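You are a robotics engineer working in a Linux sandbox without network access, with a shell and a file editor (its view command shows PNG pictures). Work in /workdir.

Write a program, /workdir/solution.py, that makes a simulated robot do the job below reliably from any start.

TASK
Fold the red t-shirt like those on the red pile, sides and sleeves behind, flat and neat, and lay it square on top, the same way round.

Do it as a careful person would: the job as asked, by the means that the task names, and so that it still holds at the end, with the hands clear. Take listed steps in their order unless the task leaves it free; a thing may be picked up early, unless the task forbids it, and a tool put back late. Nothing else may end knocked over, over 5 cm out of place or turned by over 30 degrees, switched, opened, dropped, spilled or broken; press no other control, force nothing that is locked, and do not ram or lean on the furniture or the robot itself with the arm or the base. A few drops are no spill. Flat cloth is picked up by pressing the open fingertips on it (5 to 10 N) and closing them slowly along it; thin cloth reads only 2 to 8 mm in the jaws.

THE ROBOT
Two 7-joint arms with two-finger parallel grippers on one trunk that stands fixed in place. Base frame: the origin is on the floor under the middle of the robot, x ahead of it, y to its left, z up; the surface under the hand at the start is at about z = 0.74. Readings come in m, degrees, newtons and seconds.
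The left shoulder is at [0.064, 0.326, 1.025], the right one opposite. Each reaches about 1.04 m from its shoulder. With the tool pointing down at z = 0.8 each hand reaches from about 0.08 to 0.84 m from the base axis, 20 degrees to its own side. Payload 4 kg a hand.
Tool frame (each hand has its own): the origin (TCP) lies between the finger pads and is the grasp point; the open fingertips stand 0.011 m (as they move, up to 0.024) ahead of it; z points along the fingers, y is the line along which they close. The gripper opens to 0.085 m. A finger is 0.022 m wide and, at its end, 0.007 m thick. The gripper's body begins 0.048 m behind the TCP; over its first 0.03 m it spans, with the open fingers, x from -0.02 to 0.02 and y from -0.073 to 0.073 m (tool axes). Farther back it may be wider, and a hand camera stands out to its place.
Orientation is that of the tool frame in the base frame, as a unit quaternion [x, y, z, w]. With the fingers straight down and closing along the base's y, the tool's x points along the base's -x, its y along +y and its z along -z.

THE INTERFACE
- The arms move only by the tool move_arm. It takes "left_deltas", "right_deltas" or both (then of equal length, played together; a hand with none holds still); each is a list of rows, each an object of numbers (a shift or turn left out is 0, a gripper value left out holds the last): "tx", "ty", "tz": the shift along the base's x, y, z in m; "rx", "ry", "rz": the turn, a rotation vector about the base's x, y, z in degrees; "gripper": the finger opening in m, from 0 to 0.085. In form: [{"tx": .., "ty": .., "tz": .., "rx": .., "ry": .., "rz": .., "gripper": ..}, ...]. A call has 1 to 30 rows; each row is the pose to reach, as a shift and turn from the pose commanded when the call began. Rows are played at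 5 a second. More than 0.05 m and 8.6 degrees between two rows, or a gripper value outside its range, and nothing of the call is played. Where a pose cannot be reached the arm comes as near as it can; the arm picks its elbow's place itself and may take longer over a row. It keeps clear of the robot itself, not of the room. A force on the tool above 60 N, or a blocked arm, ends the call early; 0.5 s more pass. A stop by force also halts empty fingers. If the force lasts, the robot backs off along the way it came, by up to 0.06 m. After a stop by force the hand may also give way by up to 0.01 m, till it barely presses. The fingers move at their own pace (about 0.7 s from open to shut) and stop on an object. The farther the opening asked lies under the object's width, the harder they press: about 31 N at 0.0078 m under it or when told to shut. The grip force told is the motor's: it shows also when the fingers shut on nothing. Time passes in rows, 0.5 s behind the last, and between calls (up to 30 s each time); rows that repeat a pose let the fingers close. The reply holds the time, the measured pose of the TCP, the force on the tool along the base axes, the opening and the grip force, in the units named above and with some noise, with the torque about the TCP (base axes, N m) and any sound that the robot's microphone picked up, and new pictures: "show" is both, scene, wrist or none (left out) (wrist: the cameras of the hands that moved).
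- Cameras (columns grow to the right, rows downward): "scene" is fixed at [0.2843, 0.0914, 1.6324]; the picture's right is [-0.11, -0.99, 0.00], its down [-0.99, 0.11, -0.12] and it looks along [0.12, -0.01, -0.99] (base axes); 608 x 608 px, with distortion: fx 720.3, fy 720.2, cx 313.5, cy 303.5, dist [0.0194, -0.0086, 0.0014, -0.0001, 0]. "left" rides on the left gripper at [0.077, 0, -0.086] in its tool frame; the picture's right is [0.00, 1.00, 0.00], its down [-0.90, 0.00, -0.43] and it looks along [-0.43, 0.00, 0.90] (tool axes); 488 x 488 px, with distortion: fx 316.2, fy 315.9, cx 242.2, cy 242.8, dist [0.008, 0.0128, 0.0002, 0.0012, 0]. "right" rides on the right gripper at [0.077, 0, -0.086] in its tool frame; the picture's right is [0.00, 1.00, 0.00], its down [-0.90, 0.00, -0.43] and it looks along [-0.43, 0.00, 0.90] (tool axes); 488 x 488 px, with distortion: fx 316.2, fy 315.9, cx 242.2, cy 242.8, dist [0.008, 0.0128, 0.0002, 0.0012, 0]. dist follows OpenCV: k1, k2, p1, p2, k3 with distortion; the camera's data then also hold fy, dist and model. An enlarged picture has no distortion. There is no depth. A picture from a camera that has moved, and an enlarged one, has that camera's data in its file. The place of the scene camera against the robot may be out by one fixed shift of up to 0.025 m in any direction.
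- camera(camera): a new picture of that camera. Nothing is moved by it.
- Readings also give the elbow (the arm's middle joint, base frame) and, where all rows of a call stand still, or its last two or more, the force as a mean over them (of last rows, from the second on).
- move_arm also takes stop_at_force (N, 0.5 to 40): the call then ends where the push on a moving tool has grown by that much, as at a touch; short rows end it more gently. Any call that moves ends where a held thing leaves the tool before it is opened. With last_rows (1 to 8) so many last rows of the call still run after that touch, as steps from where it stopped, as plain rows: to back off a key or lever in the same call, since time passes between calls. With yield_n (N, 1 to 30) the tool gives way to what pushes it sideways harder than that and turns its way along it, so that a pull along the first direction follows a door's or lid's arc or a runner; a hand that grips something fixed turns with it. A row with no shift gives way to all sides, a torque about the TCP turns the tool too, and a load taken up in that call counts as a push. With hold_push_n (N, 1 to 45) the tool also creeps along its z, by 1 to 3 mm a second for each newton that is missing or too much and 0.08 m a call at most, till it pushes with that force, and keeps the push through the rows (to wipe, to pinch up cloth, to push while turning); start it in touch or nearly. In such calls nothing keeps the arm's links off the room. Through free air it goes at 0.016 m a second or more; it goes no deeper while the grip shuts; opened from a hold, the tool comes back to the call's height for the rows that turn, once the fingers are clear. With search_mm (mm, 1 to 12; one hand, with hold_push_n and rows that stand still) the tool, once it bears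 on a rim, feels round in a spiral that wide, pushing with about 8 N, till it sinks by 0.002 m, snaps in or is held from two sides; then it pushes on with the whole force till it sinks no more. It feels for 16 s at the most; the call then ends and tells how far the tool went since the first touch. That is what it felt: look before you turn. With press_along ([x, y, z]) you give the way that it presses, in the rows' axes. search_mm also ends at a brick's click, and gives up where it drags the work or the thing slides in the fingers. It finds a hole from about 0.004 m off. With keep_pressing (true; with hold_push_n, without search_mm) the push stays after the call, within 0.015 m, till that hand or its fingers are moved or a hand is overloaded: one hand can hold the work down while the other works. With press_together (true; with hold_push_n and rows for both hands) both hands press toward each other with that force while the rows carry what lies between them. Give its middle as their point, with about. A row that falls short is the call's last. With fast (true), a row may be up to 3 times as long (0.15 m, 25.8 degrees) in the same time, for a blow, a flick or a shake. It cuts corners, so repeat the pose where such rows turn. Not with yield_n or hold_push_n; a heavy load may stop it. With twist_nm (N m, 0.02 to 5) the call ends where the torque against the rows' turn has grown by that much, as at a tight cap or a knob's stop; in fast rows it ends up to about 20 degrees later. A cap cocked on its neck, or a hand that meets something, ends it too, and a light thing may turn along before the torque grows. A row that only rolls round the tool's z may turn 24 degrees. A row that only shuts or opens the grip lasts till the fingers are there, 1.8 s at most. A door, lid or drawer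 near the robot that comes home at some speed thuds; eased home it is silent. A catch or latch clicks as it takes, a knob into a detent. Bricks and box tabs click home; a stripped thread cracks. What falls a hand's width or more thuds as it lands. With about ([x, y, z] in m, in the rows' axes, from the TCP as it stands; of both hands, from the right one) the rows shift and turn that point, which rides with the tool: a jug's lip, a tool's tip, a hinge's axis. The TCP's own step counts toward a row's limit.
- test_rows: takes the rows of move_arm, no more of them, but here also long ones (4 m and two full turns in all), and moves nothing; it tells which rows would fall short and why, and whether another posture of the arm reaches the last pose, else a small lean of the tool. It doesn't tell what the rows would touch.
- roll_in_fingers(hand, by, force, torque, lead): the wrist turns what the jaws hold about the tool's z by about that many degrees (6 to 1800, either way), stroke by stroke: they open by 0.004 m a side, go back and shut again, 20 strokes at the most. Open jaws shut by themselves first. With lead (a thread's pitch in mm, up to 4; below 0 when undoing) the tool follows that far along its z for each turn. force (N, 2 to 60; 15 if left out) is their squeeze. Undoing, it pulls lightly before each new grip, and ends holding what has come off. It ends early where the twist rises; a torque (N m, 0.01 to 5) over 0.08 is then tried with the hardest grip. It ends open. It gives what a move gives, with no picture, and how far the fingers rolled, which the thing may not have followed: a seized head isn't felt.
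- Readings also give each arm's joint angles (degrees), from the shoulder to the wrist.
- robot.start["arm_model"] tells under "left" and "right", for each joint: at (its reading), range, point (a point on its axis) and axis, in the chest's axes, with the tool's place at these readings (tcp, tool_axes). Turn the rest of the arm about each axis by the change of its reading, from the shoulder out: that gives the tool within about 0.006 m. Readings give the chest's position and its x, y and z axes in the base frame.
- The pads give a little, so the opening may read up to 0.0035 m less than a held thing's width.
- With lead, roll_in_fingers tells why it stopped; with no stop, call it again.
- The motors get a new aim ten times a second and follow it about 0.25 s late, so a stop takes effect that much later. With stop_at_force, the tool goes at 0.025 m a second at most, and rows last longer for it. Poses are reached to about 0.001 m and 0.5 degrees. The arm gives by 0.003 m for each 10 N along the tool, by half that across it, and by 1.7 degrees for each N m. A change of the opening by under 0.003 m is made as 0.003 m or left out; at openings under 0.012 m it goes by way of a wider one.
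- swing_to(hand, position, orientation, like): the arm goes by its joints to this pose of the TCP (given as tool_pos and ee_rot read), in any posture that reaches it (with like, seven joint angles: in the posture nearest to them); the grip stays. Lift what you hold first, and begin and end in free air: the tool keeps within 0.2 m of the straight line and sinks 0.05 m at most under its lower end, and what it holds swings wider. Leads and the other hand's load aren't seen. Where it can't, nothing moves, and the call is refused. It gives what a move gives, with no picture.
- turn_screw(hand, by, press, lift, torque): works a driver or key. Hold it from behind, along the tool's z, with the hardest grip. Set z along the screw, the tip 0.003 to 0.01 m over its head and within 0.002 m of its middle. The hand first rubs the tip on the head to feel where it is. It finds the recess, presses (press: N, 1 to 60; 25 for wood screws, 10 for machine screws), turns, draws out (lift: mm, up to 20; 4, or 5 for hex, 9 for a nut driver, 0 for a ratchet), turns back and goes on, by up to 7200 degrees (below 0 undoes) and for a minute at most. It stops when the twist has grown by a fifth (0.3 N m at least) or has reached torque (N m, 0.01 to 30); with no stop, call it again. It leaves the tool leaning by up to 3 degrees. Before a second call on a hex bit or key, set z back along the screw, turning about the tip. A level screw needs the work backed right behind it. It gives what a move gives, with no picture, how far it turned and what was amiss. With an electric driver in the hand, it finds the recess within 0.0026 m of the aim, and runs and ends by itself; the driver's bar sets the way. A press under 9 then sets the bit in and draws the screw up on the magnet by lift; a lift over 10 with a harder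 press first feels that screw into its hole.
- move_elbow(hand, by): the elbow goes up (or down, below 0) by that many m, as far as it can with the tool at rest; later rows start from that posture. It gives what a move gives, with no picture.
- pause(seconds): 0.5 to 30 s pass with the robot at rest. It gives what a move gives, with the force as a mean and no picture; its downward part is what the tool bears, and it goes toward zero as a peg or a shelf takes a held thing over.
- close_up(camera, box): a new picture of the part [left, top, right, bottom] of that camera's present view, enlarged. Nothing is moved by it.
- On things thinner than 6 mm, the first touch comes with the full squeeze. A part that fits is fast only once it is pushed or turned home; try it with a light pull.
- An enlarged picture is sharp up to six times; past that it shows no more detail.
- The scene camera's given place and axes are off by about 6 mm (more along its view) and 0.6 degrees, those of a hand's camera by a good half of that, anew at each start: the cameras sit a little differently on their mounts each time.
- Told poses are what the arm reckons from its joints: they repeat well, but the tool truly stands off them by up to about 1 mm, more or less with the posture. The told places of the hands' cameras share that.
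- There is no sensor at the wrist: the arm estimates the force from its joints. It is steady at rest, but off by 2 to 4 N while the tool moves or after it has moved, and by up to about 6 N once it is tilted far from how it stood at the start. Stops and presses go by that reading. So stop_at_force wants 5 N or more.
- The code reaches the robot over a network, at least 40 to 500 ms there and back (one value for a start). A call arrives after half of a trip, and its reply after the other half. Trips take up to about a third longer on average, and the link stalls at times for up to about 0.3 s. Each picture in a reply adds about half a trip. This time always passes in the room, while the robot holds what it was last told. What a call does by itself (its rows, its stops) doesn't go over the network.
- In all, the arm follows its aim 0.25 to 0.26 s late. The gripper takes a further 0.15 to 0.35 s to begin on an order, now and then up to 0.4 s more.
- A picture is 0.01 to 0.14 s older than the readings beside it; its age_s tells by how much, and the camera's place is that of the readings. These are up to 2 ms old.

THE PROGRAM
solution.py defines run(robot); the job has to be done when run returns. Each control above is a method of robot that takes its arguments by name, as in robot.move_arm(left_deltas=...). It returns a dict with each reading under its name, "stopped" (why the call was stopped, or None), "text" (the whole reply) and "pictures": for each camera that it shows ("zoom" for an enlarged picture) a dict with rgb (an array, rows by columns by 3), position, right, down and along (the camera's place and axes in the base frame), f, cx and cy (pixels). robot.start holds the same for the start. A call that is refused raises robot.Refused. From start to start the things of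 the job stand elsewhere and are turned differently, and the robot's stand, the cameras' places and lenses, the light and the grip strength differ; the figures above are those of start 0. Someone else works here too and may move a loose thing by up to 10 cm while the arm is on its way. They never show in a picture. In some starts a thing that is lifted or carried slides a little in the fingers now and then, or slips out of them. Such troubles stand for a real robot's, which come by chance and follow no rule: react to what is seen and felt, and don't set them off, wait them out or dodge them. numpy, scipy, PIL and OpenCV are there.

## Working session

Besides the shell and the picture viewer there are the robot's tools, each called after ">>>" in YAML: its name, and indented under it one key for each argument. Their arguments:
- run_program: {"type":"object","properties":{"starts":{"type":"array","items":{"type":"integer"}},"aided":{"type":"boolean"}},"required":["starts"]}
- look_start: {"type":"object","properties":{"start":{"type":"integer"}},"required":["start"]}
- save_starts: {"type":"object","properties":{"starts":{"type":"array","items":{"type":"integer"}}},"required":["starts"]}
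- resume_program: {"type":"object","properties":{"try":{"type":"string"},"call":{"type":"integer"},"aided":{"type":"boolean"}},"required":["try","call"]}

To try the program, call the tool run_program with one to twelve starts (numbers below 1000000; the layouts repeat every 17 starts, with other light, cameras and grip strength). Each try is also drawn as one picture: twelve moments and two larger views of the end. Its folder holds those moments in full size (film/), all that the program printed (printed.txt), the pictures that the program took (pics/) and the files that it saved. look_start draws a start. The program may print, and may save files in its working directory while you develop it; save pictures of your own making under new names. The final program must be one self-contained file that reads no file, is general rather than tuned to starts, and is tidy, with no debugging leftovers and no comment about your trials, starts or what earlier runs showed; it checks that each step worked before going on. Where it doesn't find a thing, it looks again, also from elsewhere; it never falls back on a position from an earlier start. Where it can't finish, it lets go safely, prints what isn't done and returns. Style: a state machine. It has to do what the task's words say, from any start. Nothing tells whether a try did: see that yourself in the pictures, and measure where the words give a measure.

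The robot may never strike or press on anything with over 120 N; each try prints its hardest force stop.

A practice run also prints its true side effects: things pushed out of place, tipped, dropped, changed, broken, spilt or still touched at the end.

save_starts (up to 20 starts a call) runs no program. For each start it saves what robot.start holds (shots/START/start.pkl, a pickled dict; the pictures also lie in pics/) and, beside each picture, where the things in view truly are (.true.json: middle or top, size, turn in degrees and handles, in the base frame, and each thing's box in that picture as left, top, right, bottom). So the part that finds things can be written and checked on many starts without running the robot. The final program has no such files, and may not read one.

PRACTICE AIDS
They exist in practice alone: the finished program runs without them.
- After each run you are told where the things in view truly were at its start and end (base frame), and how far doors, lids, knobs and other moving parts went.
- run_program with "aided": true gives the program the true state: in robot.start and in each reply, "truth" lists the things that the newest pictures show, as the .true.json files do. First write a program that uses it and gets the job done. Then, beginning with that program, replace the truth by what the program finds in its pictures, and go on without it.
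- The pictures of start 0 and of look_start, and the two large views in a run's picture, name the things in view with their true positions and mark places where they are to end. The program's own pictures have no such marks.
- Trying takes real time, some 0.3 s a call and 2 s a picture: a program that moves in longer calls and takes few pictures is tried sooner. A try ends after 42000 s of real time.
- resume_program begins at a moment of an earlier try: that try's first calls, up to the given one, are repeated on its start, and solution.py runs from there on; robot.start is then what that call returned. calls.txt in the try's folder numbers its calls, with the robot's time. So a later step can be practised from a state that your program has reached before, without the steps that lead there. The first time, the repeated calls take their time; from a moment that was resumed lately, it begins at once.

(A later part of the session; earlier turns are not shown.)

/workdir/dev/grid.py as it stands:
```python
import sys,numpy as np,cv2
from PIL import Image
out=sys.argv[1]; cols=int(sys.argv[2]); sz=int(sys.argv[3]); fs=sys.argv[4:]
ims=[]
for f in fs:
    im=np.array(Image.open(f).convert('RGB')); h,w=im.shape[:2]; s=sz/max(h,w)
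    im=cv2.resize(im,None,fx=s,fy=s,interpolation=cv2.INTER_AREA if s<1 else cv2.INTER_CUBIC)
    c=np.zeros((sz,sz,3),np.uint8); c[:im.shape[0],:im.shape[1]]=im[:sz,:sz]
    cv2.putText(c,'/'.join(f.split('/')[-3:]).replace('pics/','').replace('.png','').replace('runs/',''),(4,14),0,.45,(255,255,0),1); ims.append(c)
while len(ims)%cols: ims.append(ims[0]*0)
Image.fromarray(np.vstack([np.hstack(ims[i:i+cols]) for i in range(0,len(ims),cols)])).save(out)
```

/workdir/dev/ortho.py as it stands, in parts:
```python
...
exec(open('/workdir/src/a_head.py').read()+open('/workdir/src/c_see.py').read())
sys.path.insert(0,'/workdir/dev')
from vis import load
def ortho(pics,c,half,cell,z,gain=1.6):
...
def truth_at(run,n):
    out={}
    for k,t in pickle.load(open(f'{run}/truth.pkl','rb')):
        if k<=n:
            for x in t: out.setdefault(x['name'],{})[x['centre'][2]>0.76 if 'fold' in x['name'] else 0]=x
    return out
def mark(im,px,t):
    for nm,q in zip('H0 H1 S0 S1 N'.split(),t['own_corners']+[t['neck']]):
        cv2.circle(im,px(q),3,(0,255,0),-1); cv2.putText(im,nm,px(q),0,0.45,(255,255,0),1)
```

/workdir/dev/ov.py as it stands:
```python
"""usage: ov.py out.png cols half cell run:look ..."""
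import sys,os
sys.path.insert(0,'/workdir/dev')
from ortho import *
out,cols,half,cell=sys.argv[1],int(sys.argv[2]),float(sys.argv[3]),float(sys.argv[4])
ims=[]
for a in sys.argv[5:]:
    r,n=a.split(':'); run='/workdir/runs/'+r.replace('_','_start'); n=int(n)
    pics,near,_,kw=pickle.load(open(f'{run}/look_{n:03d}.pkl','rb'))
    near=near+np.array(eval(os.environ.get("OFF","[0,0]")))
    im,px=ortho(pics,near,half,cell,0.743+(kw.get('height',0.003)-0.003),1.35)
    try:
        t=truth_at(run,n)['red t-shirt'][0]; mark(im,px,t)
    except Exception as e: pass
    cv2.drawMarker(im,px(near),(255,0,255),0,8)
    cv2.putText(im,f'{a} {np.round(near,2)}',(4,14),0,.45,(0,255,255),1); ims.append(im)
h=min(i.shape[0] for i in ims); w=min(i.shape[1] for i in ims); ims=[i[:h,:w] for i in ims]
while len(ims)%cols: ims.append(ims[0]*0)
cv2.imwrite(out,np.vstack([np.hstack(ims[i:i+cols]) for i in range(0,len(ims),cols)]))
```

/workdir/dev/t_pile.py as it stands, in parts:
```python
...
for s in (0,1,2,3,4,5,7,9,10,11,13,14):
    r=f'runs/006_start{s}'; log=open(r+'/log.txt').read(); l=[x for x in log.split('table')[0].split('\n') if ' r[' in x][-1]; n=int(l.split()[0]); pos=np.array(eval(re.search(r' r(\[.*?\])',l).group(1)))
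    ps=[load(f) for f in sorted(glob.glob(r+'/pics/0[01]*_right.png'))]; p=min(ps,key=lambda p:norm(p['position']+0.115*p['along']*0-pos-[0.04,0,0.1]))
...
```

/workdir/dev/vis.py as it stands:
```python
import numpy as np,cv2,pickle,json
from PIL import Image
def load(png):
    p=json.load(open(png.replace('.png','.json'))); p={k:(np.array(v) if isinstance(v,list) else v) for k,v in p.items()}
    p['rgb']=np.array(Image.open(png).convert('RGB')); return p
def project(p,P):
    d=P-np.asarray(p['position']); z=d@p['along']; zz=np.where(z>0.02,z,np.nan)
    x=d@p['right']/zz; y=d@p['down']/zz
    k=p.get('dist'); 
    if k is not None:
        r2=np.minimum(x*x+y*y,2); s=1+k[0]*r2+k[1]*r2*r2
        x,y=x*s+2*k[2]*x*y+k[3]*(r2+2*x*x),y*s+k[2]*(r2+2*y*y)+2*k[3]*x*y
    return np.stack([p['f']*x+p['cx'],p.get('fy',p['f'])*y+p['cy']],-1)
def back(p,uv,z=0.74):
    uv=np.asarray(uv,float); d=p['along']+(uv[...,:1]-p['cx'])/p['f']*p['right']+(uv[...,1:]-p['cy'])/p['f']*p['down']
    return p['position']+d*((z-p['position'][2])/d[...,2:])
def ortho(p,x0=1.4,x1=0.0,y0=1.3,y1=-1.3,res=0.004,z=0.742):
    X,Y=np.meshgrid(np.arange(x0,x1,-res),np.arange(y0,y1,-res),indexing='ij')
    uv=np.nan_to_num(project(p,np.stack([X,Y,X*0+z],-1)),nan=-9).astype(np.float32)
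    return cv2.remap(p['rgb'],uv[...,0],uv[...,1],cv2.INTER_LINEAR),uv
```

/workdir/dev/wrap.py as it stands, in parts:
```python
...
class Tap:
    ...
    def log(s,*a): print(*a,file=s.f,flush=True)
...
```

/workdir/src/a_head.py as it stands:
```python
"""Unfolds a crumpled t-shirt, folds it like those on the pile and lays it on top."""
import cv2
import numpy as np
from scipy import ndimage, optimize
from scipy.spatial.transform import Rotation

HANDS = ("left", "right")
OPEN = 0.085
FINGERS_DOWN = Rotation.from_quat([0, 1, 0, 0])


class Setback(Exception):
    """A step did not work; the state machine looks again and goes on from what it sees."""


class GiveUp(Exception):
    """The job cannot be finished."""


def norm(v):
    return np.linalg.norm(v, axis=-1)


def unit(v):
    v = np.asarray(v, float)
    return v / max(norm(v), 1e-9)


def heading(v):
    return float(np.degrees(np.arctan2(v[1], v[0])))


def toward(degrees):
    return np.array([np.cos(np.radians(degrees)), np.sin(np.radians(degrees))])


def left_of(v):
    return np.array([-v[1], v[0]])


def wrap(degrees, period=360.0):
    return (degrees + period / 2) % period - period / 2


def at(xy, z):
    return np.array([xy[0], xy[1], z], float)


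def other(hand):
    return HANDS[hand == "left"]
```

View /tmp/a.png

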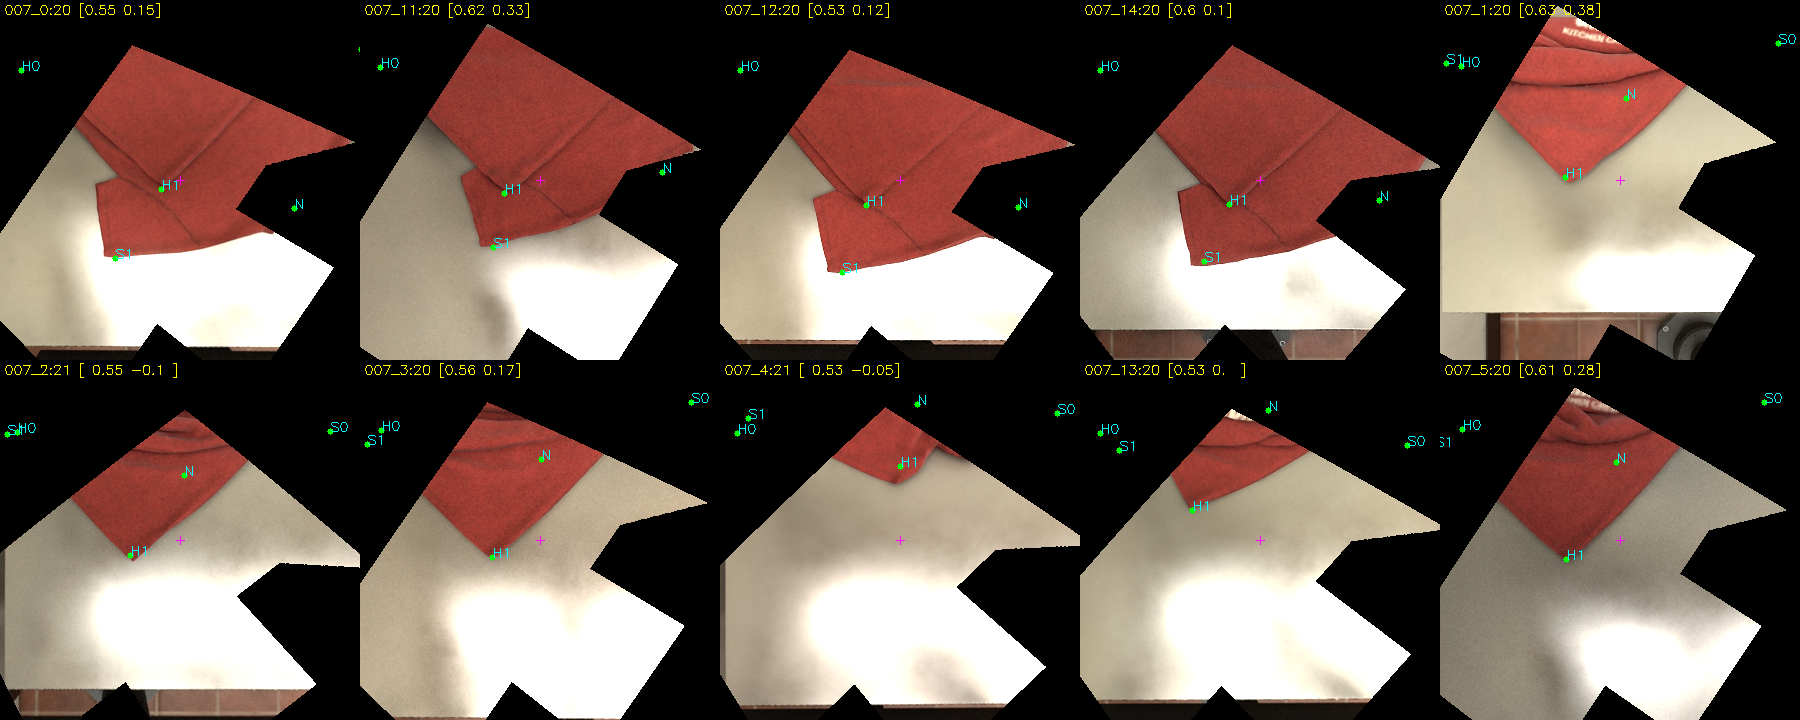

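View /tmp/b.png

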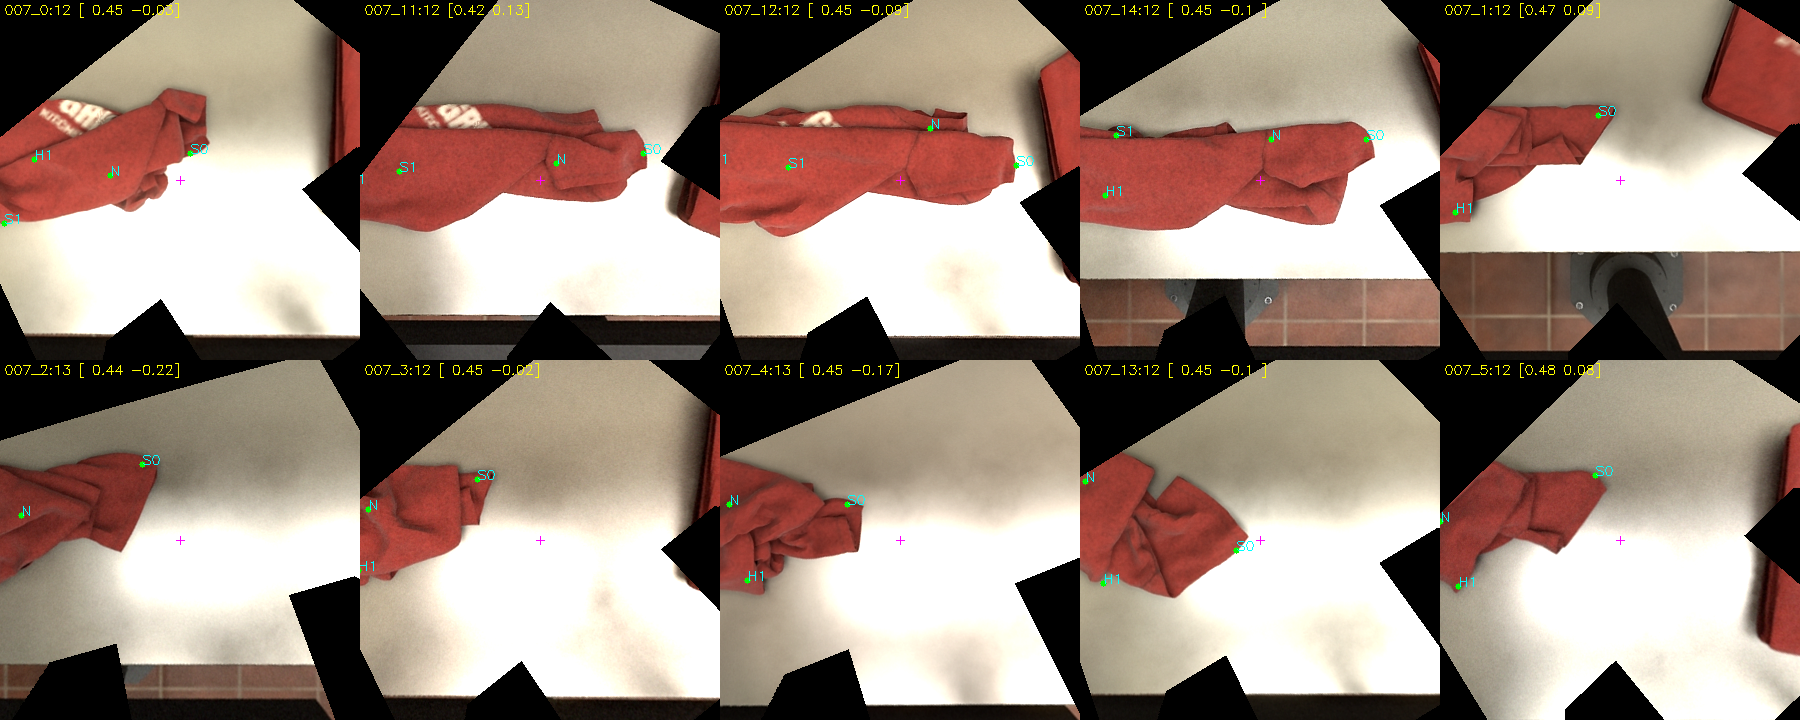

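```bash
cd /workdir; cat > /tmp/p1.py <<'E'
import sys,re,glob
sys.path.insert(0,'/workdir/dev')
from ortho import *
ims=[]
for k in (0,11,12,14,9,10,1,2,3,4,13,5):
    run=f'/workdir/runs/007_start{k}'; f=sorted(glob.glob(run+'/look_*'))[0]; n=int(f[-7:-4])
    pics,near,_,kw=pickle.load(open(f,'rb')); L=open(run+'/log.txt').read()
    m=re.search(r"pinch \{'left': \(\[(.*?), (.*?)\], (.*?)\)",L); p=np.array([float(m[1]),float(m[2])]); a=float(m[3])
    rows=[l for l in L[m.start():].split('\n') if re.match(r'\d+ ',l)][:4]
    print(k,[re.search(r'l\[.*?,.*?,(.*?)\] (w\S+) (F\S+) (g\d+)',l).groups() for l in rows[1:]])
    im,px=ortho(pics,p+[0.03,0],0.09,0.0006,0.746,1.5); mark(im,px,truth_at(run,n)['red t-shirt'][0])
    u=toward(a); v=left_of(u)
    for s in(1,-1): cv2.polylines(im,[np.array([px(p+s*d*u+e*v) for d,e in((.02,.011),(.027,.011),(.027,-.011),(.02,-.011))])],True,(255,0,0),1)
    cv2.putText(im,str(k),(4,14),0,.5,(0,255,255),1); ims.append(im[:300,:300])
cv2.imwrite('/tmp/a.png',np.vstack([np.hstack(ims[:6]),np.hstack(ims[6:])]))
E
python3 /tmp/p1.py
```

```text
0 [('0.7654', 'w40.4', 'F[2.6,2.0,2.5]', 'g1'), ('0.767', 'w4.8', 'F[2.8,-0.1,6.8]', 'g18'), ('1.5395', 'w4.0', 'F[2.1,0.8,-1.4]', 'g31')]
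11 [('0.7658', 'w40.3', 'F[3.2,0.9,2.8]', 'g0'), ('0.7673', 'w4.8', 'F[2.5,-0.1,5.6]', 'g24'), ('1.5391', 'w4.8', 'F[-1.1,-0.3,-1.1]', 'g24')]
12 [('0.7647', 'w40.3', 'F[1.0,-0.8,0.8]', 'g0'), ('0.7666', 'w4.4', 'F[2.5,-1.1,3.1]', 'g23'), ('1.5391', 'w4.0', 'F[1.2,-3.3,-5.8]', 'g22')]
14 [('0.7655', 'w40.0', 'F[-2.0,-0.4,3.2]', 'g1'), ('0.7678', 'w4.0', 'F[-0.5,0.2,5.6]', 'g42'), ('1.5349', 'w3.5', 'F[-0.7,-4.0,1.0]', 'g42')]
9 [('0.7656', 'w40.3', 'F[-0.9,0.8,2.8]', 'g0'), ('0.7678', 'w8.8', 'F[-0.8,0.8,4.4]', 'g4'), ('0.9333', 'w0.0', 'F[0.6,0.1,-0.8]', 'g4')]
10 [('0.7657', 'w40.0', 'F[-0.2,-1.2,1.3]', 'g0'), ('0.7677', 'w8.5', 'F[1.0,-0.9,3.3]', 'g4'), ('0.9438', 'w0.0', 'F[1.4,0.8,-0.4]', 'g8')]
1 [('0.7673', 'w40.0', 'F[0.0,1.4,1.5]', 'g0'), ('0.7691', 'w4.7', 'F[1.3,-1.1,5.0]', 'g24'), ('1.5366', 'w4.0', 'F[0.3,1.8,0.7]', 'g24')]
2 [('0.765', 'w40.0', 'F[-1.5,0.3,1.9]', 'g0'), ('0.7659', 'w4.8', 'F[-0.1,-0.3,2.1]', 'g36'), ('1.54', 'w4.4', 'F[-2.3,-0.5,-2.1]', 'g36')]
3 [('0.7652', 'w40.3', 'F[0.5,-0.6,2.9]', 'g0'), ('0.7663', 'w7.3', 'F[0.8,0.6,6.5]', 'g4'), ('1.5391', 'w4.0', 'F[2.3,2.1,-1.6]', 'g38')]
4 [('0.7663', 'w40.4', 'F[0.0,-0.5,4.3]', 'g0'), ('0.7674', 'w8.5', 'F[0.0,-0.5,5.5]', 'g2'), ('1.5362', 'w4.4', 'F[-0.7,-0.7,-1.1]', 'g16')]
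13 [('0.7665', 'w40.5', 'F[0.5,0.9,1.4]', 'g1'), ('0.7681', 'w4.5', 'F[-0.9,1.6,2.2]', 'g19'), ('1.5384', 'w3.3', 'F[-0.5,2.0,-3.2]', 'g30')]
5 [('0.7677', 'w40.5', 'F[1.3,2.0,3.6]', 'g0'), ('0.769', 'w4.3', 'F[-0.7,2.2,5.2]', 'g29'), ('1.5372', 'w4.3', 'F[-0.7,2.0,-1.1]', 'g29')]
```

View /tmp/a.png

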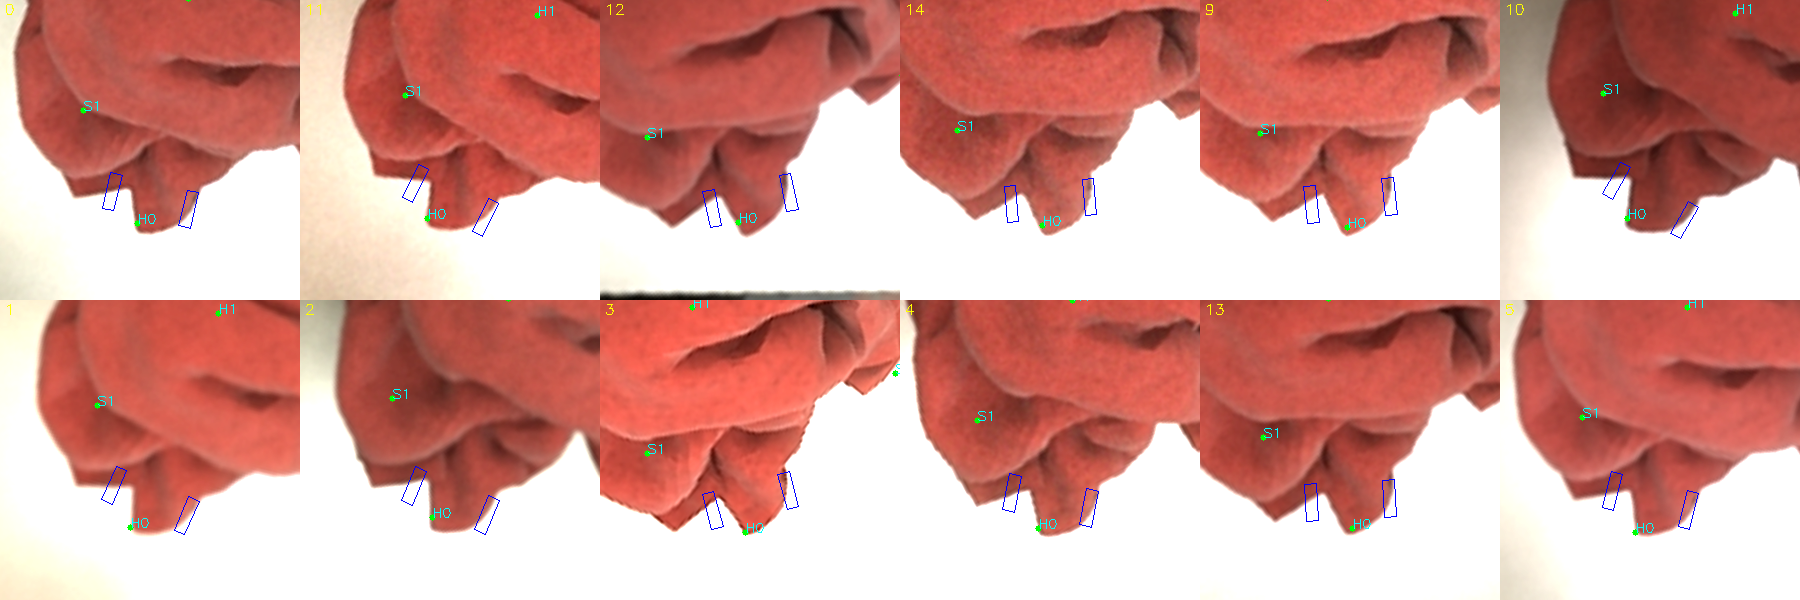

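```bash
cd /workdir; cat dev/vis.py; ls runs/007_start14/film runs/007_start14/pics | tr '\n' ' '; cat > /tmp/p2.py <<'E'
import sys,re,glob,json
sys.path.insert(0,'/workdir/dev')
from ortho import *
import ortho as O
O.past_fingers=lambda p: np.ones(p['rgb'].shape[:2])
ims=[]
for k,c in ((0,(0.6,0.12)),(12,(0.6,0.1)),(14,(0.62,0.08))):
    run=f'/workdir/runs/007_start{k}'; f=sorted(glob.glob(run+'/pics/*scene.png'))[-1]
    p=load(f[:-4]) if 0 else None
    j=json.load(open(f[:-4]+'.json')); j={a:(np.array(b) if isinstance(b,list) else b) for a,b in j.items()}; j['rgb']=cv2.imread(f)[...,::-1].copy()
    im,px=ortho([j],np.array(c),(0.36,0.42),0.0013,0.743,1.5); mark(im,px,truth_at(run,99)['red t-shirt'][0]); ims.append(im)
cv2.imwrite('/tmp/a.png',np.hstack(ims))
E
python3 /tmp/p2.py
```

```text
import numpy as np,cv2,pickle,json
from PIL import Image
def load(png):
    p=json.load(open(png.replace('.png','.json'))); p={k:(np.array(v) if isinstance(v,list) else v) for k,v in p.items()}
    p['rgb']=np.array(Image.open(png).convert('RGB')); return p
def project(p,P):
    d=P-np.asarray(p['position']); z=d@p['along']; zz=np.where(z>0.02,z,np.nan)
    x=d@p['right']/zz; y=d@p['down']/zz
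    k=p.get('dist'); 
    if k is not None:
        r2=np.minimum(x*x+y*y,2); s=1+k[0]*r2+k[1]*r2*r2
        x,y=x*s+2*k[2]*x*y+k[3]*(r2+2*x*x),y*s+k[2]*(r2+2*y*y)+2*k[3]*x*y
    return np.stack([p['f']*x+p['cx'],p.get('fy',p['f'])*y+p['cy']],-1)
def back(p,uv,z=0.74):
    uv=np.asarray(uv,float); d=p['along']+(uv[...,:1]-p['cx'])/p['f']*p['right']+(uv[...,1:]-p['cy'])/p['f']*p['down']
    return p['position']+d*((z-p['position'][2])/d[...,2:])
def ortho(p,x0=1.4,x1=0.0,y0=1.3,y1=-1.3,res=0.004,z=0.742):
    X,Y=np.meshgrid(np.arange(x0,x1,-res),np.arange(y0,y1,-res),indexing='ij')
    uv=np.nan_to_num(project(p,np.stack([X,Y,X*0+z],-1)),nan=-9).astype(np.float32)
    return cv2.remap(p['rgb'],uv[...,0],uv[...,1],cv2.INTER_LINEAR),uv
runs/007_start14/film: 00_0s.png 01_15s.png 02_35s.png 03_44s.png 04_49s.png 05_54s.png 06_65s.png 07_70s.png 08_82s.png 09_88s.png 10_106s.png 11_111s.png  runs/007_start14/pics: 000_left.json 000_left.png 000_right.json 000_right.png 000_scene.json 000_scene.png 005_left.json 005_left.png 005_right.json 005_right.png 006_left.json 006_left.png 006_right.json 006_right.png 007_left.json 007_left.png 007_right.json 007_right.png 009_left.json 009_left.png 009_right.json 009_right.png 014_scene.json 014_scene.png 015_scene.json 015_scene.png 016_right.json 016_right.png 017_right.json 017_right.png 019_scene.json 019_scene.png 020_scene.json 020_scene.png 021_scene.json 021_scene.png 022_scene.json 022_scene.png 023_scene.json 023_scene.png 024_scene.json 024_scene.png 025_right.json 025_right.png 026_right.json 026_right.png 028_scene.json 028_scene.png 029_scene.json 029_scene.png 030_scene.json 030_scene.png 031_scene.json 031_scene.png 032_scene.json 032_scene.png 033_scene.json 033_scene.png 034_left.json 034_left.png 034_right.json 034_right.png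 035_left.json 035_left.png 035_right.json 035_right.png 042_scene.json 042_scene.png 043_scene.json 043_scene.png 
```

View /tmp/a.png

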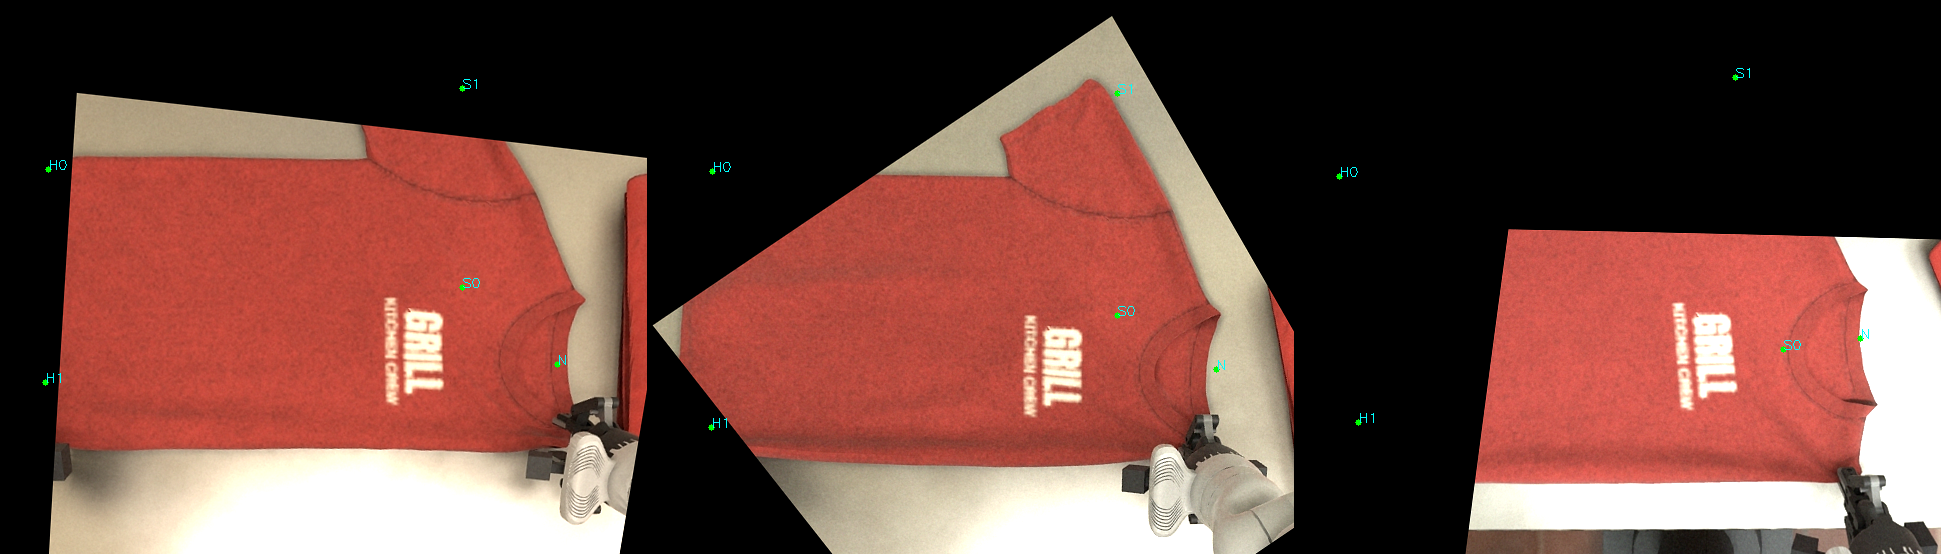

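```bash
cd /workdir; python3 dev/ov.py /tmp/a.png 2 0.42 0.0014 007_11:38 007_11:47; sed -n '/== tuck_far/,$p' runs/007_start11/log.txt | cut -c1-250; python3 dev/grid.py /tmp/b.png 5 380 $(ls runs/007_start11/pics/*scene.png | tail -10)
```

```text
== tuck_far_side
37 101.3s/4397 move5 l[0.4599,0.526,1.2205] w85.1 F[1.0,2.2,-1.4] g0 J[-17,12,13,62,-3,96,3] r[0.4468,0.1103,1.2204] w85.1 F[-0.7,0.3,0.2] g0 J[46,35,-8,27,5,105,-2] 
      T neck[0.453,0.006,0.764] own[[0.768,0.563,0.742],[0.521,0.632,0.742],[0.637,0.18,0.743],[0.803,0.122,0.747]] top0.784 open0.62
38 103.5s/4403 move2 l[0.6426,0.5088,1.2196] w85.1 F[-0.2,0.6,0.2] g0 J[-14,35,10,27,-8,101,2] r[0.5852,0.0457,1.2206] w85.1 F[-1.9,-1.8,0.1] g0 J[34,34,-6,31,4,91,-2] 
      T neck[0.453,0.006,0.764] own[[0.768,0.563,0.742],[0.521,0.632,0.742],[0.637,0.18,0.743],[0.803,0.122,0.747]] top0.784 open0.62
   pinch {'left': ([0.699, 0.595], 2), 'right': ([0.716, 0.091], 2)} {}
39 106.5s/4445 move7 l[0.6994,0.5957,0.7774] w40.0 F[0.2,2.1,-0.6] g0 J[-17,69,20,39,-20,74,-62] r[0.7194,0.0922,0.7779] w40.3 F[-1.5,0.4,0.5] g0 J[31,75,-6,25,6,67,13] 
40 108.0s/4496 move6F l[0.6996,0.5951,0.7652] w40.0 F[0.8,2.3,0.9] g0 J[-17,70,20,40,-20,73,-62] stopped in row 5 (left hand): the force on the tool changed by as much
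41 109.8s/4546 move6F r[0.7193,0.0933,0.7677] w40.9 F[0.0,0.5,1.4] g1 J[31,76,-6,26,6,66,13] stopped in row 5 (right hand): the force on the tool changed by as muc
42 121.0s/4922 move4 l[0.7001,0.5953,0.7666] w2.5 F[1.0,0.1,2.3] g18 J[-17,70,20,40,-20,73,-62] r[0.7187,0.0926,0.7684] w2.5 F[-2.3,0.2,2.2] g9 J[32,76,-6,26,6,66,13] 
43 123.5s/5002 move9 l[0.4886,0.5939,0.9782] w2.5 F[0.8,3.0,2.5] g19 J[-18,30,23,80,-12,72,-50] r[0.5099,0.0802,0.9782] w2.5 F[-0.2,0.5,-0.1] g8 J[40,45,-7,52,5,84,2] 
      T neck[0.444,-0.014,0.742] own[[0.506,0.601,0.891],[0.528,0.63,0.742],[0.638,0.181,0.741],[0.554,0.069,0.891]] top0.971 open0.38
44 126.2s/5083 move10 l[0.7197,0.6018,0.7751] w2.5 F[0.9,0.4,0.5] g19 J[-18,74,20,27,-20,80,-64] r[0.7401,0.0878,0.7753] w2.5 F[-2.4,1.8,0.3] g8 J[30,76,-6,25,6,64,14] 
      T neck[0.478,-0.015,0.752] own[[0.665,0.602,0.742],[0.539,0.629,0.742],[0.639,0.183,0.741],[0.729,0.087,0.741]] top0.798 open0.52
45 128.9s/5129 move5 l[0.7183,0.6018,0.8727] w35.3 F[0.4,2.5,2.4] g0 J[-18,65,20,29,-19,84,-64] r[0.727,0.081,0.8696] w35.6 F[-1.4,0.5,-0.5] g0 J[30,67,-6,26,6,71,14] 
      T neck[0.477,-0.017,0.749] own[[0.663,0.603,0.742],[0.539,0.629,0.742],[0.639,0.184,0.741],[0.726,0.093,0.744]] top0.794 open0.52
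== fold_in_half
46 131.8s/5135 move5 l[0.4907,0.5326,1.2214] w85.1 F[0.2,2.1,1.4] g0 J[-19,17,10,55,-4,98,2] r[0.4636,0.1024,1.223] w85.1 F[-1.5,-0.8,0.1] g0 J[45,36,-6,25,5,106,-1] 
      T neck[0.477,-0.017,0.749] own[[0.663,0.603,0.742],[0.539,0.629,0.742],[0.639,0.184,0.741],[0.726,0.093,0.744]] top0.794 open0.52
47 133.8s/5142 move2 l[0.6089,0.5189,1.2207] w85.1 F[2.0,0.4,-0.7] g0 J[-16,32,9,31,-5,103,2] r[0.5528,0.059,1.2202] w85.1 F[-0.1,3.0,-1.1] g0 J[36,32,-5,34,4,91,-2] 
      T neck[0.477,-0.017,0.749] own[[0.663,0.603,0.742],[0.539,0.629,0.742],[0.639,0.184,0.741],[0.726,0.093,0.744]] top0.794 open0.52
   pinch {'left': ([0.653, 0.352], -90), 'right': ([0.447, 0.352], -90)} {'thick': 0.006}
48 136.9s/5172 move7 l[0.6541,0.3514,0.7807] w40.9 F[2.1,2.3,-0.6] g0 J[0,54,5,72,-5,54,6] r[0.4494,0.3528,0.7842] w40.3 F[-1.8,0.2,0.9] g0 J[59,74,-6,27,5,66,-15] 
49 138.7s/5212 move7F l[0.6538,0.3527,0.7675] w40.9 F[0.4,0.8,3.2] g0 J[0,55,5,72,-5,53,6] stopped in row 6 (left hand): the force on the tool changed by as much
50 140.6s/5262 move7F r[0.4484,0.3558,0.768] w40.3 F[-2.4,-0.7,1.7] g0 J[59,76,-5,25,6,66,-15] stopped in row 6 (right hand): the force on the tool changed by as muc
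51 142.5s/5324 move4 l[0.6535,0.3526,0.7689] w4.8 F[-0.1,3.0,3.3] g9 J[0,54,5,73,-5,53,6] r[0.4484,0.3545,0.7686] w3.1 F[-0.7,0.1,0.6] g7 J[59,75,-5,27,6,64,-15] 
52 149.6s/5502 move26 l[0.7194,-0.2135,1.1983] w4.5 F[-0.8,0.1,-1.0] g8 J[37,48,-10,27,10,54,-116] r[0.6601,-0.4188,1.1988] w3.1 F[-2.4,2.1,-1.2] g6 J[-12,38,-14,26,11,103,126] 
      T neck[0.744,-0.358,0.792] own[[0.744,-0.203,0.91],[0.613,-0.33,0.849],[0.642,-0.395,0.88],[0.753,-0.213,0.914]] top1.193 open0.12
53 154.7s/5628 move15 l[0.3849,-0.1163,0.8497] w4.5 F[0.3,0.2,-0.4] g8 J[48,34,-9,104,13,23,-139] r[0.3492,-0.3282,0.875] w3.1 F[-1.0,-0.9,-0.2] g7 J[-31,7,-34,145,23,12,97]  right hand out of reach, approached as far as the arm can: row 14 (row 14: 
      T neck[0.718,-0.362,0.763] own[[0.624,-0.178,0.782],[0.592,-0.329,0.781],[0.581,-0.374,0.78],[0.633,-0.172,0.784]] top0.862 open0.31
SETBACK a hand fell short
```

View /tmp/a.png

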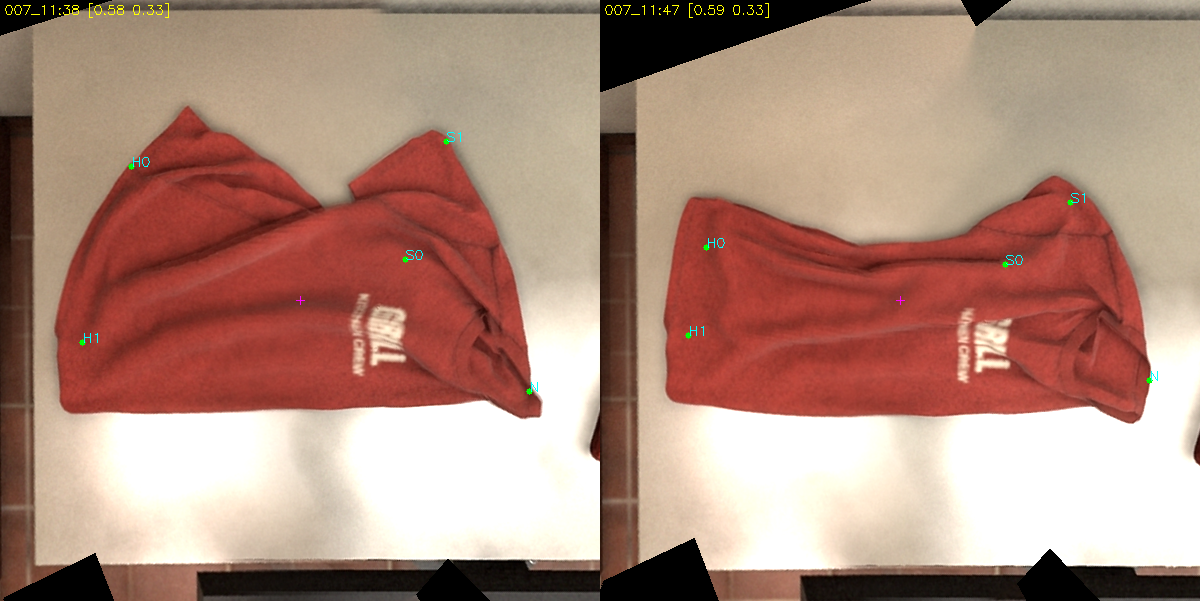

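View /tmp/b.png

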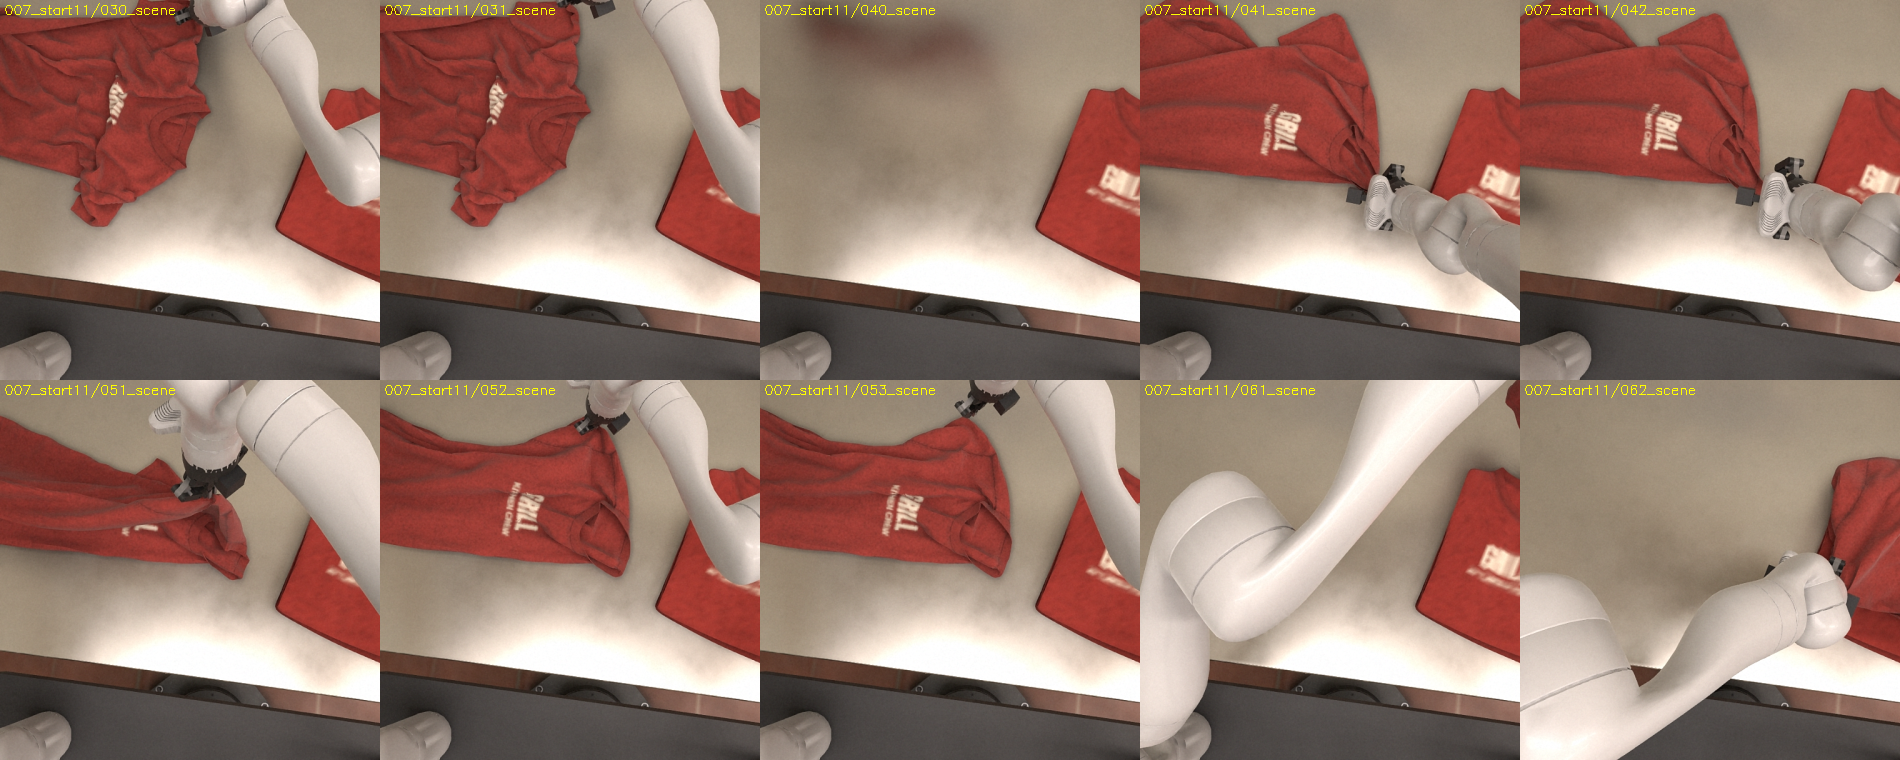

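```bash
cd /workdir; python3 - <<'E'
import pickle,numpy as np
st=pickle.load(open('shots/0/start.pkl','rb'))
m=st['arm_model']['left']
print(m['range']); p=np.array(m['point']); print(np.linalg.norm(p[3]-p[1]),np.linalg.norm(p[5]-p[3]),np.linalg.norm(np.array(m['tcp'])-p[5]))
E
grep -h "reach" runs/007_start*/log.txt | sed 's/.*\] *\(left\|right\) hand out/\1 hand out/' | cut -c1-200 | sort | uniq -c | head; grep -h -B1 -A2 "lay_out" runs/007_start5/log.txt | cut -c1-250; tail -3 runs/007_start2/log.txt | cut -c1-300;  tail -3 runs/007_start4/log.txt | cut -c1-300; tail -8 runs/007_start1/log.txt | cut -c1-250
```

```text
[[-175.0, 175.0], [-126.0, 126.0], [-175.0, 175.0], [2.0, 145.0], [-175.0, 175.0], [-117.0, 117.0], [-175.0, 175.0]]
0.4208613192014681 0.31439292294833865 0.3095003231016084
      1 left hand out of reach, approached as far as the arm can: row 1 (row 1: joint 4 at its end (1 is at the shoulder); short by 0.02 m and 3.0 degrees) right hand out of reach, approached as far as the ar
      1 left hand out of reach, approached as far as the arm can: row 11 (row 11: joint 4 at its end (1 is at the shoulder); short by 0.007 m and 0.0 degrees)
      1 left hand out of reach, approached as far as the arm can: row 16 (row 16: joint 4 at its end (1 is at the shoulder); short by 0.019 m and 1.0 degrees) right hand out of reach, approached as far as the
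      1 left hand out of reach, approached as far as the arm can: row 17 (row 17: joint 4 at its end (1 is at the shoulder); short by 0.021 m and 3.0 degrees) right hand out of reach, approached as far as the
      1 right hand out of reach, approached as far as the arm can: row 14 (row 14: joint 4 at its end (1 is at the shoulder); short by 0.034 m and 2.0 degrees
      T neck[0.762,0.287,0.742] own[[0.834,0.592,0.825],[0.584,0.389,0.751],[0.888,-0.012,0.741],[0.8,0.647,0.768]] top0.846 open0.36
== lay_out
25 77.2s/3957 move13 l[0.3613,0.5884,1.3409] w4.1 F[2.4,1.6,-3.2] g29 J[-33,5,10,49,-2,106,1] r[0.3595,0.1052,1.4402] w0.0 F[0.7,-0.3,0.3] g23 J[49,16,-14,25,8,96,-2] stopped in row 13 (right hand): the held thing left the tool; the comm
      T neck[0.28,0.724,0.962] own[[0.353,0.582,1.317],[0.247,0.55,0.923],[0.343,0.684,0.742],[0.329,0.58,1.239]] top1.337 open0.11
36 122.7s/5141 move14 l[0.2722,0.1982,1.3374] w2.1 F[-2.1,1.0,-2.4] g36 J[16,-16,-7,67,-5,106,6] r[0.2739,-0.2824,1.4365] w0.0 F[0.4,-2.3,1.1] g29 J[49,-23,3,57,23,109,-18] stopped in row 14 (right hand): the held thing left the tool; the comm
      T neck[0.231,0.178,0.957] own[[0.263,0.385,0.797],[0.184,0.479,0.615],[0.393,0.279,0.724],[0.281,0.213,1.299]] top1.319 open0.15
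SETBACK the cloth slipped out of the right hand
37 99.1s/4420 move12 l[0.3093,0.2082,1.1942] w2.3 F[-0.6,-0.6,0.1] g21 J[31,-4,4,84,0,101,-8] r[0.3183,-0.2188,1.2665] w0.0 F[-0.4,-2.7,-0.1] g17 J[8,-7,-12,72,-2,106,2] stopped in row 8 (right hand): the held thing left the tool; the comma
      T neck[0.307,0.219,1.129] own[[0.574,-0.006,0.754],[0.302,-0.016,0.746],[0.321,0.154,0.875],[0.342,0.299,0.771]] top1.182 open0.28
SETBACK the cloth slipped out of the right hand
   pinch {'right': ([0.642, 0.48], 80)} {'thick': 0.002}
22 72.3s/2897 move3 r[0.6337,0.4676,0.7701] w40.3 F[-1.3,-0.4,-0.3] g0 J[60,91,25,34,2,-18,-29] 
      T neck[0.79,0.369,0.742] own[[0.853,0.699,0.822],[0.632,0.491,0.742],[0.9,0.065,0.741],[0.859,0.729,0.742]] top0.861 open0.34
23 73.9s/3095 move6F r[0.6338,0.4693,0.7706] w40.3 F[-2.2,0.2,-0.5] g0 J[60,91,25,33,1,-18,-29] stopped in row 3 (right hand): the force on the tool changed by as muc
      T neck[0.79,0.369,0.742] own[[0.854,0.699,0.822],[0.632,0.491,0.742],[0.9,0.065,0.741],[0.859,0.729,0.742]] top0.861 open0.34
24 76.2s/3382 move4 r[0.6337,0.4684,0.7711] w0.0 F[-1.6,0.6,-0.6] g20 J[60,91,25,33,1,-19,-29] 
      T neck[0.79,0.369,0.742] own[[0.854,0.699,0.823],[0.632,0.491,0.742],[0.9,0.065,0.741],[0.859,0.729,0.742]] top0.861 open0.34
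SETBACK the right hand pinched nothing
```

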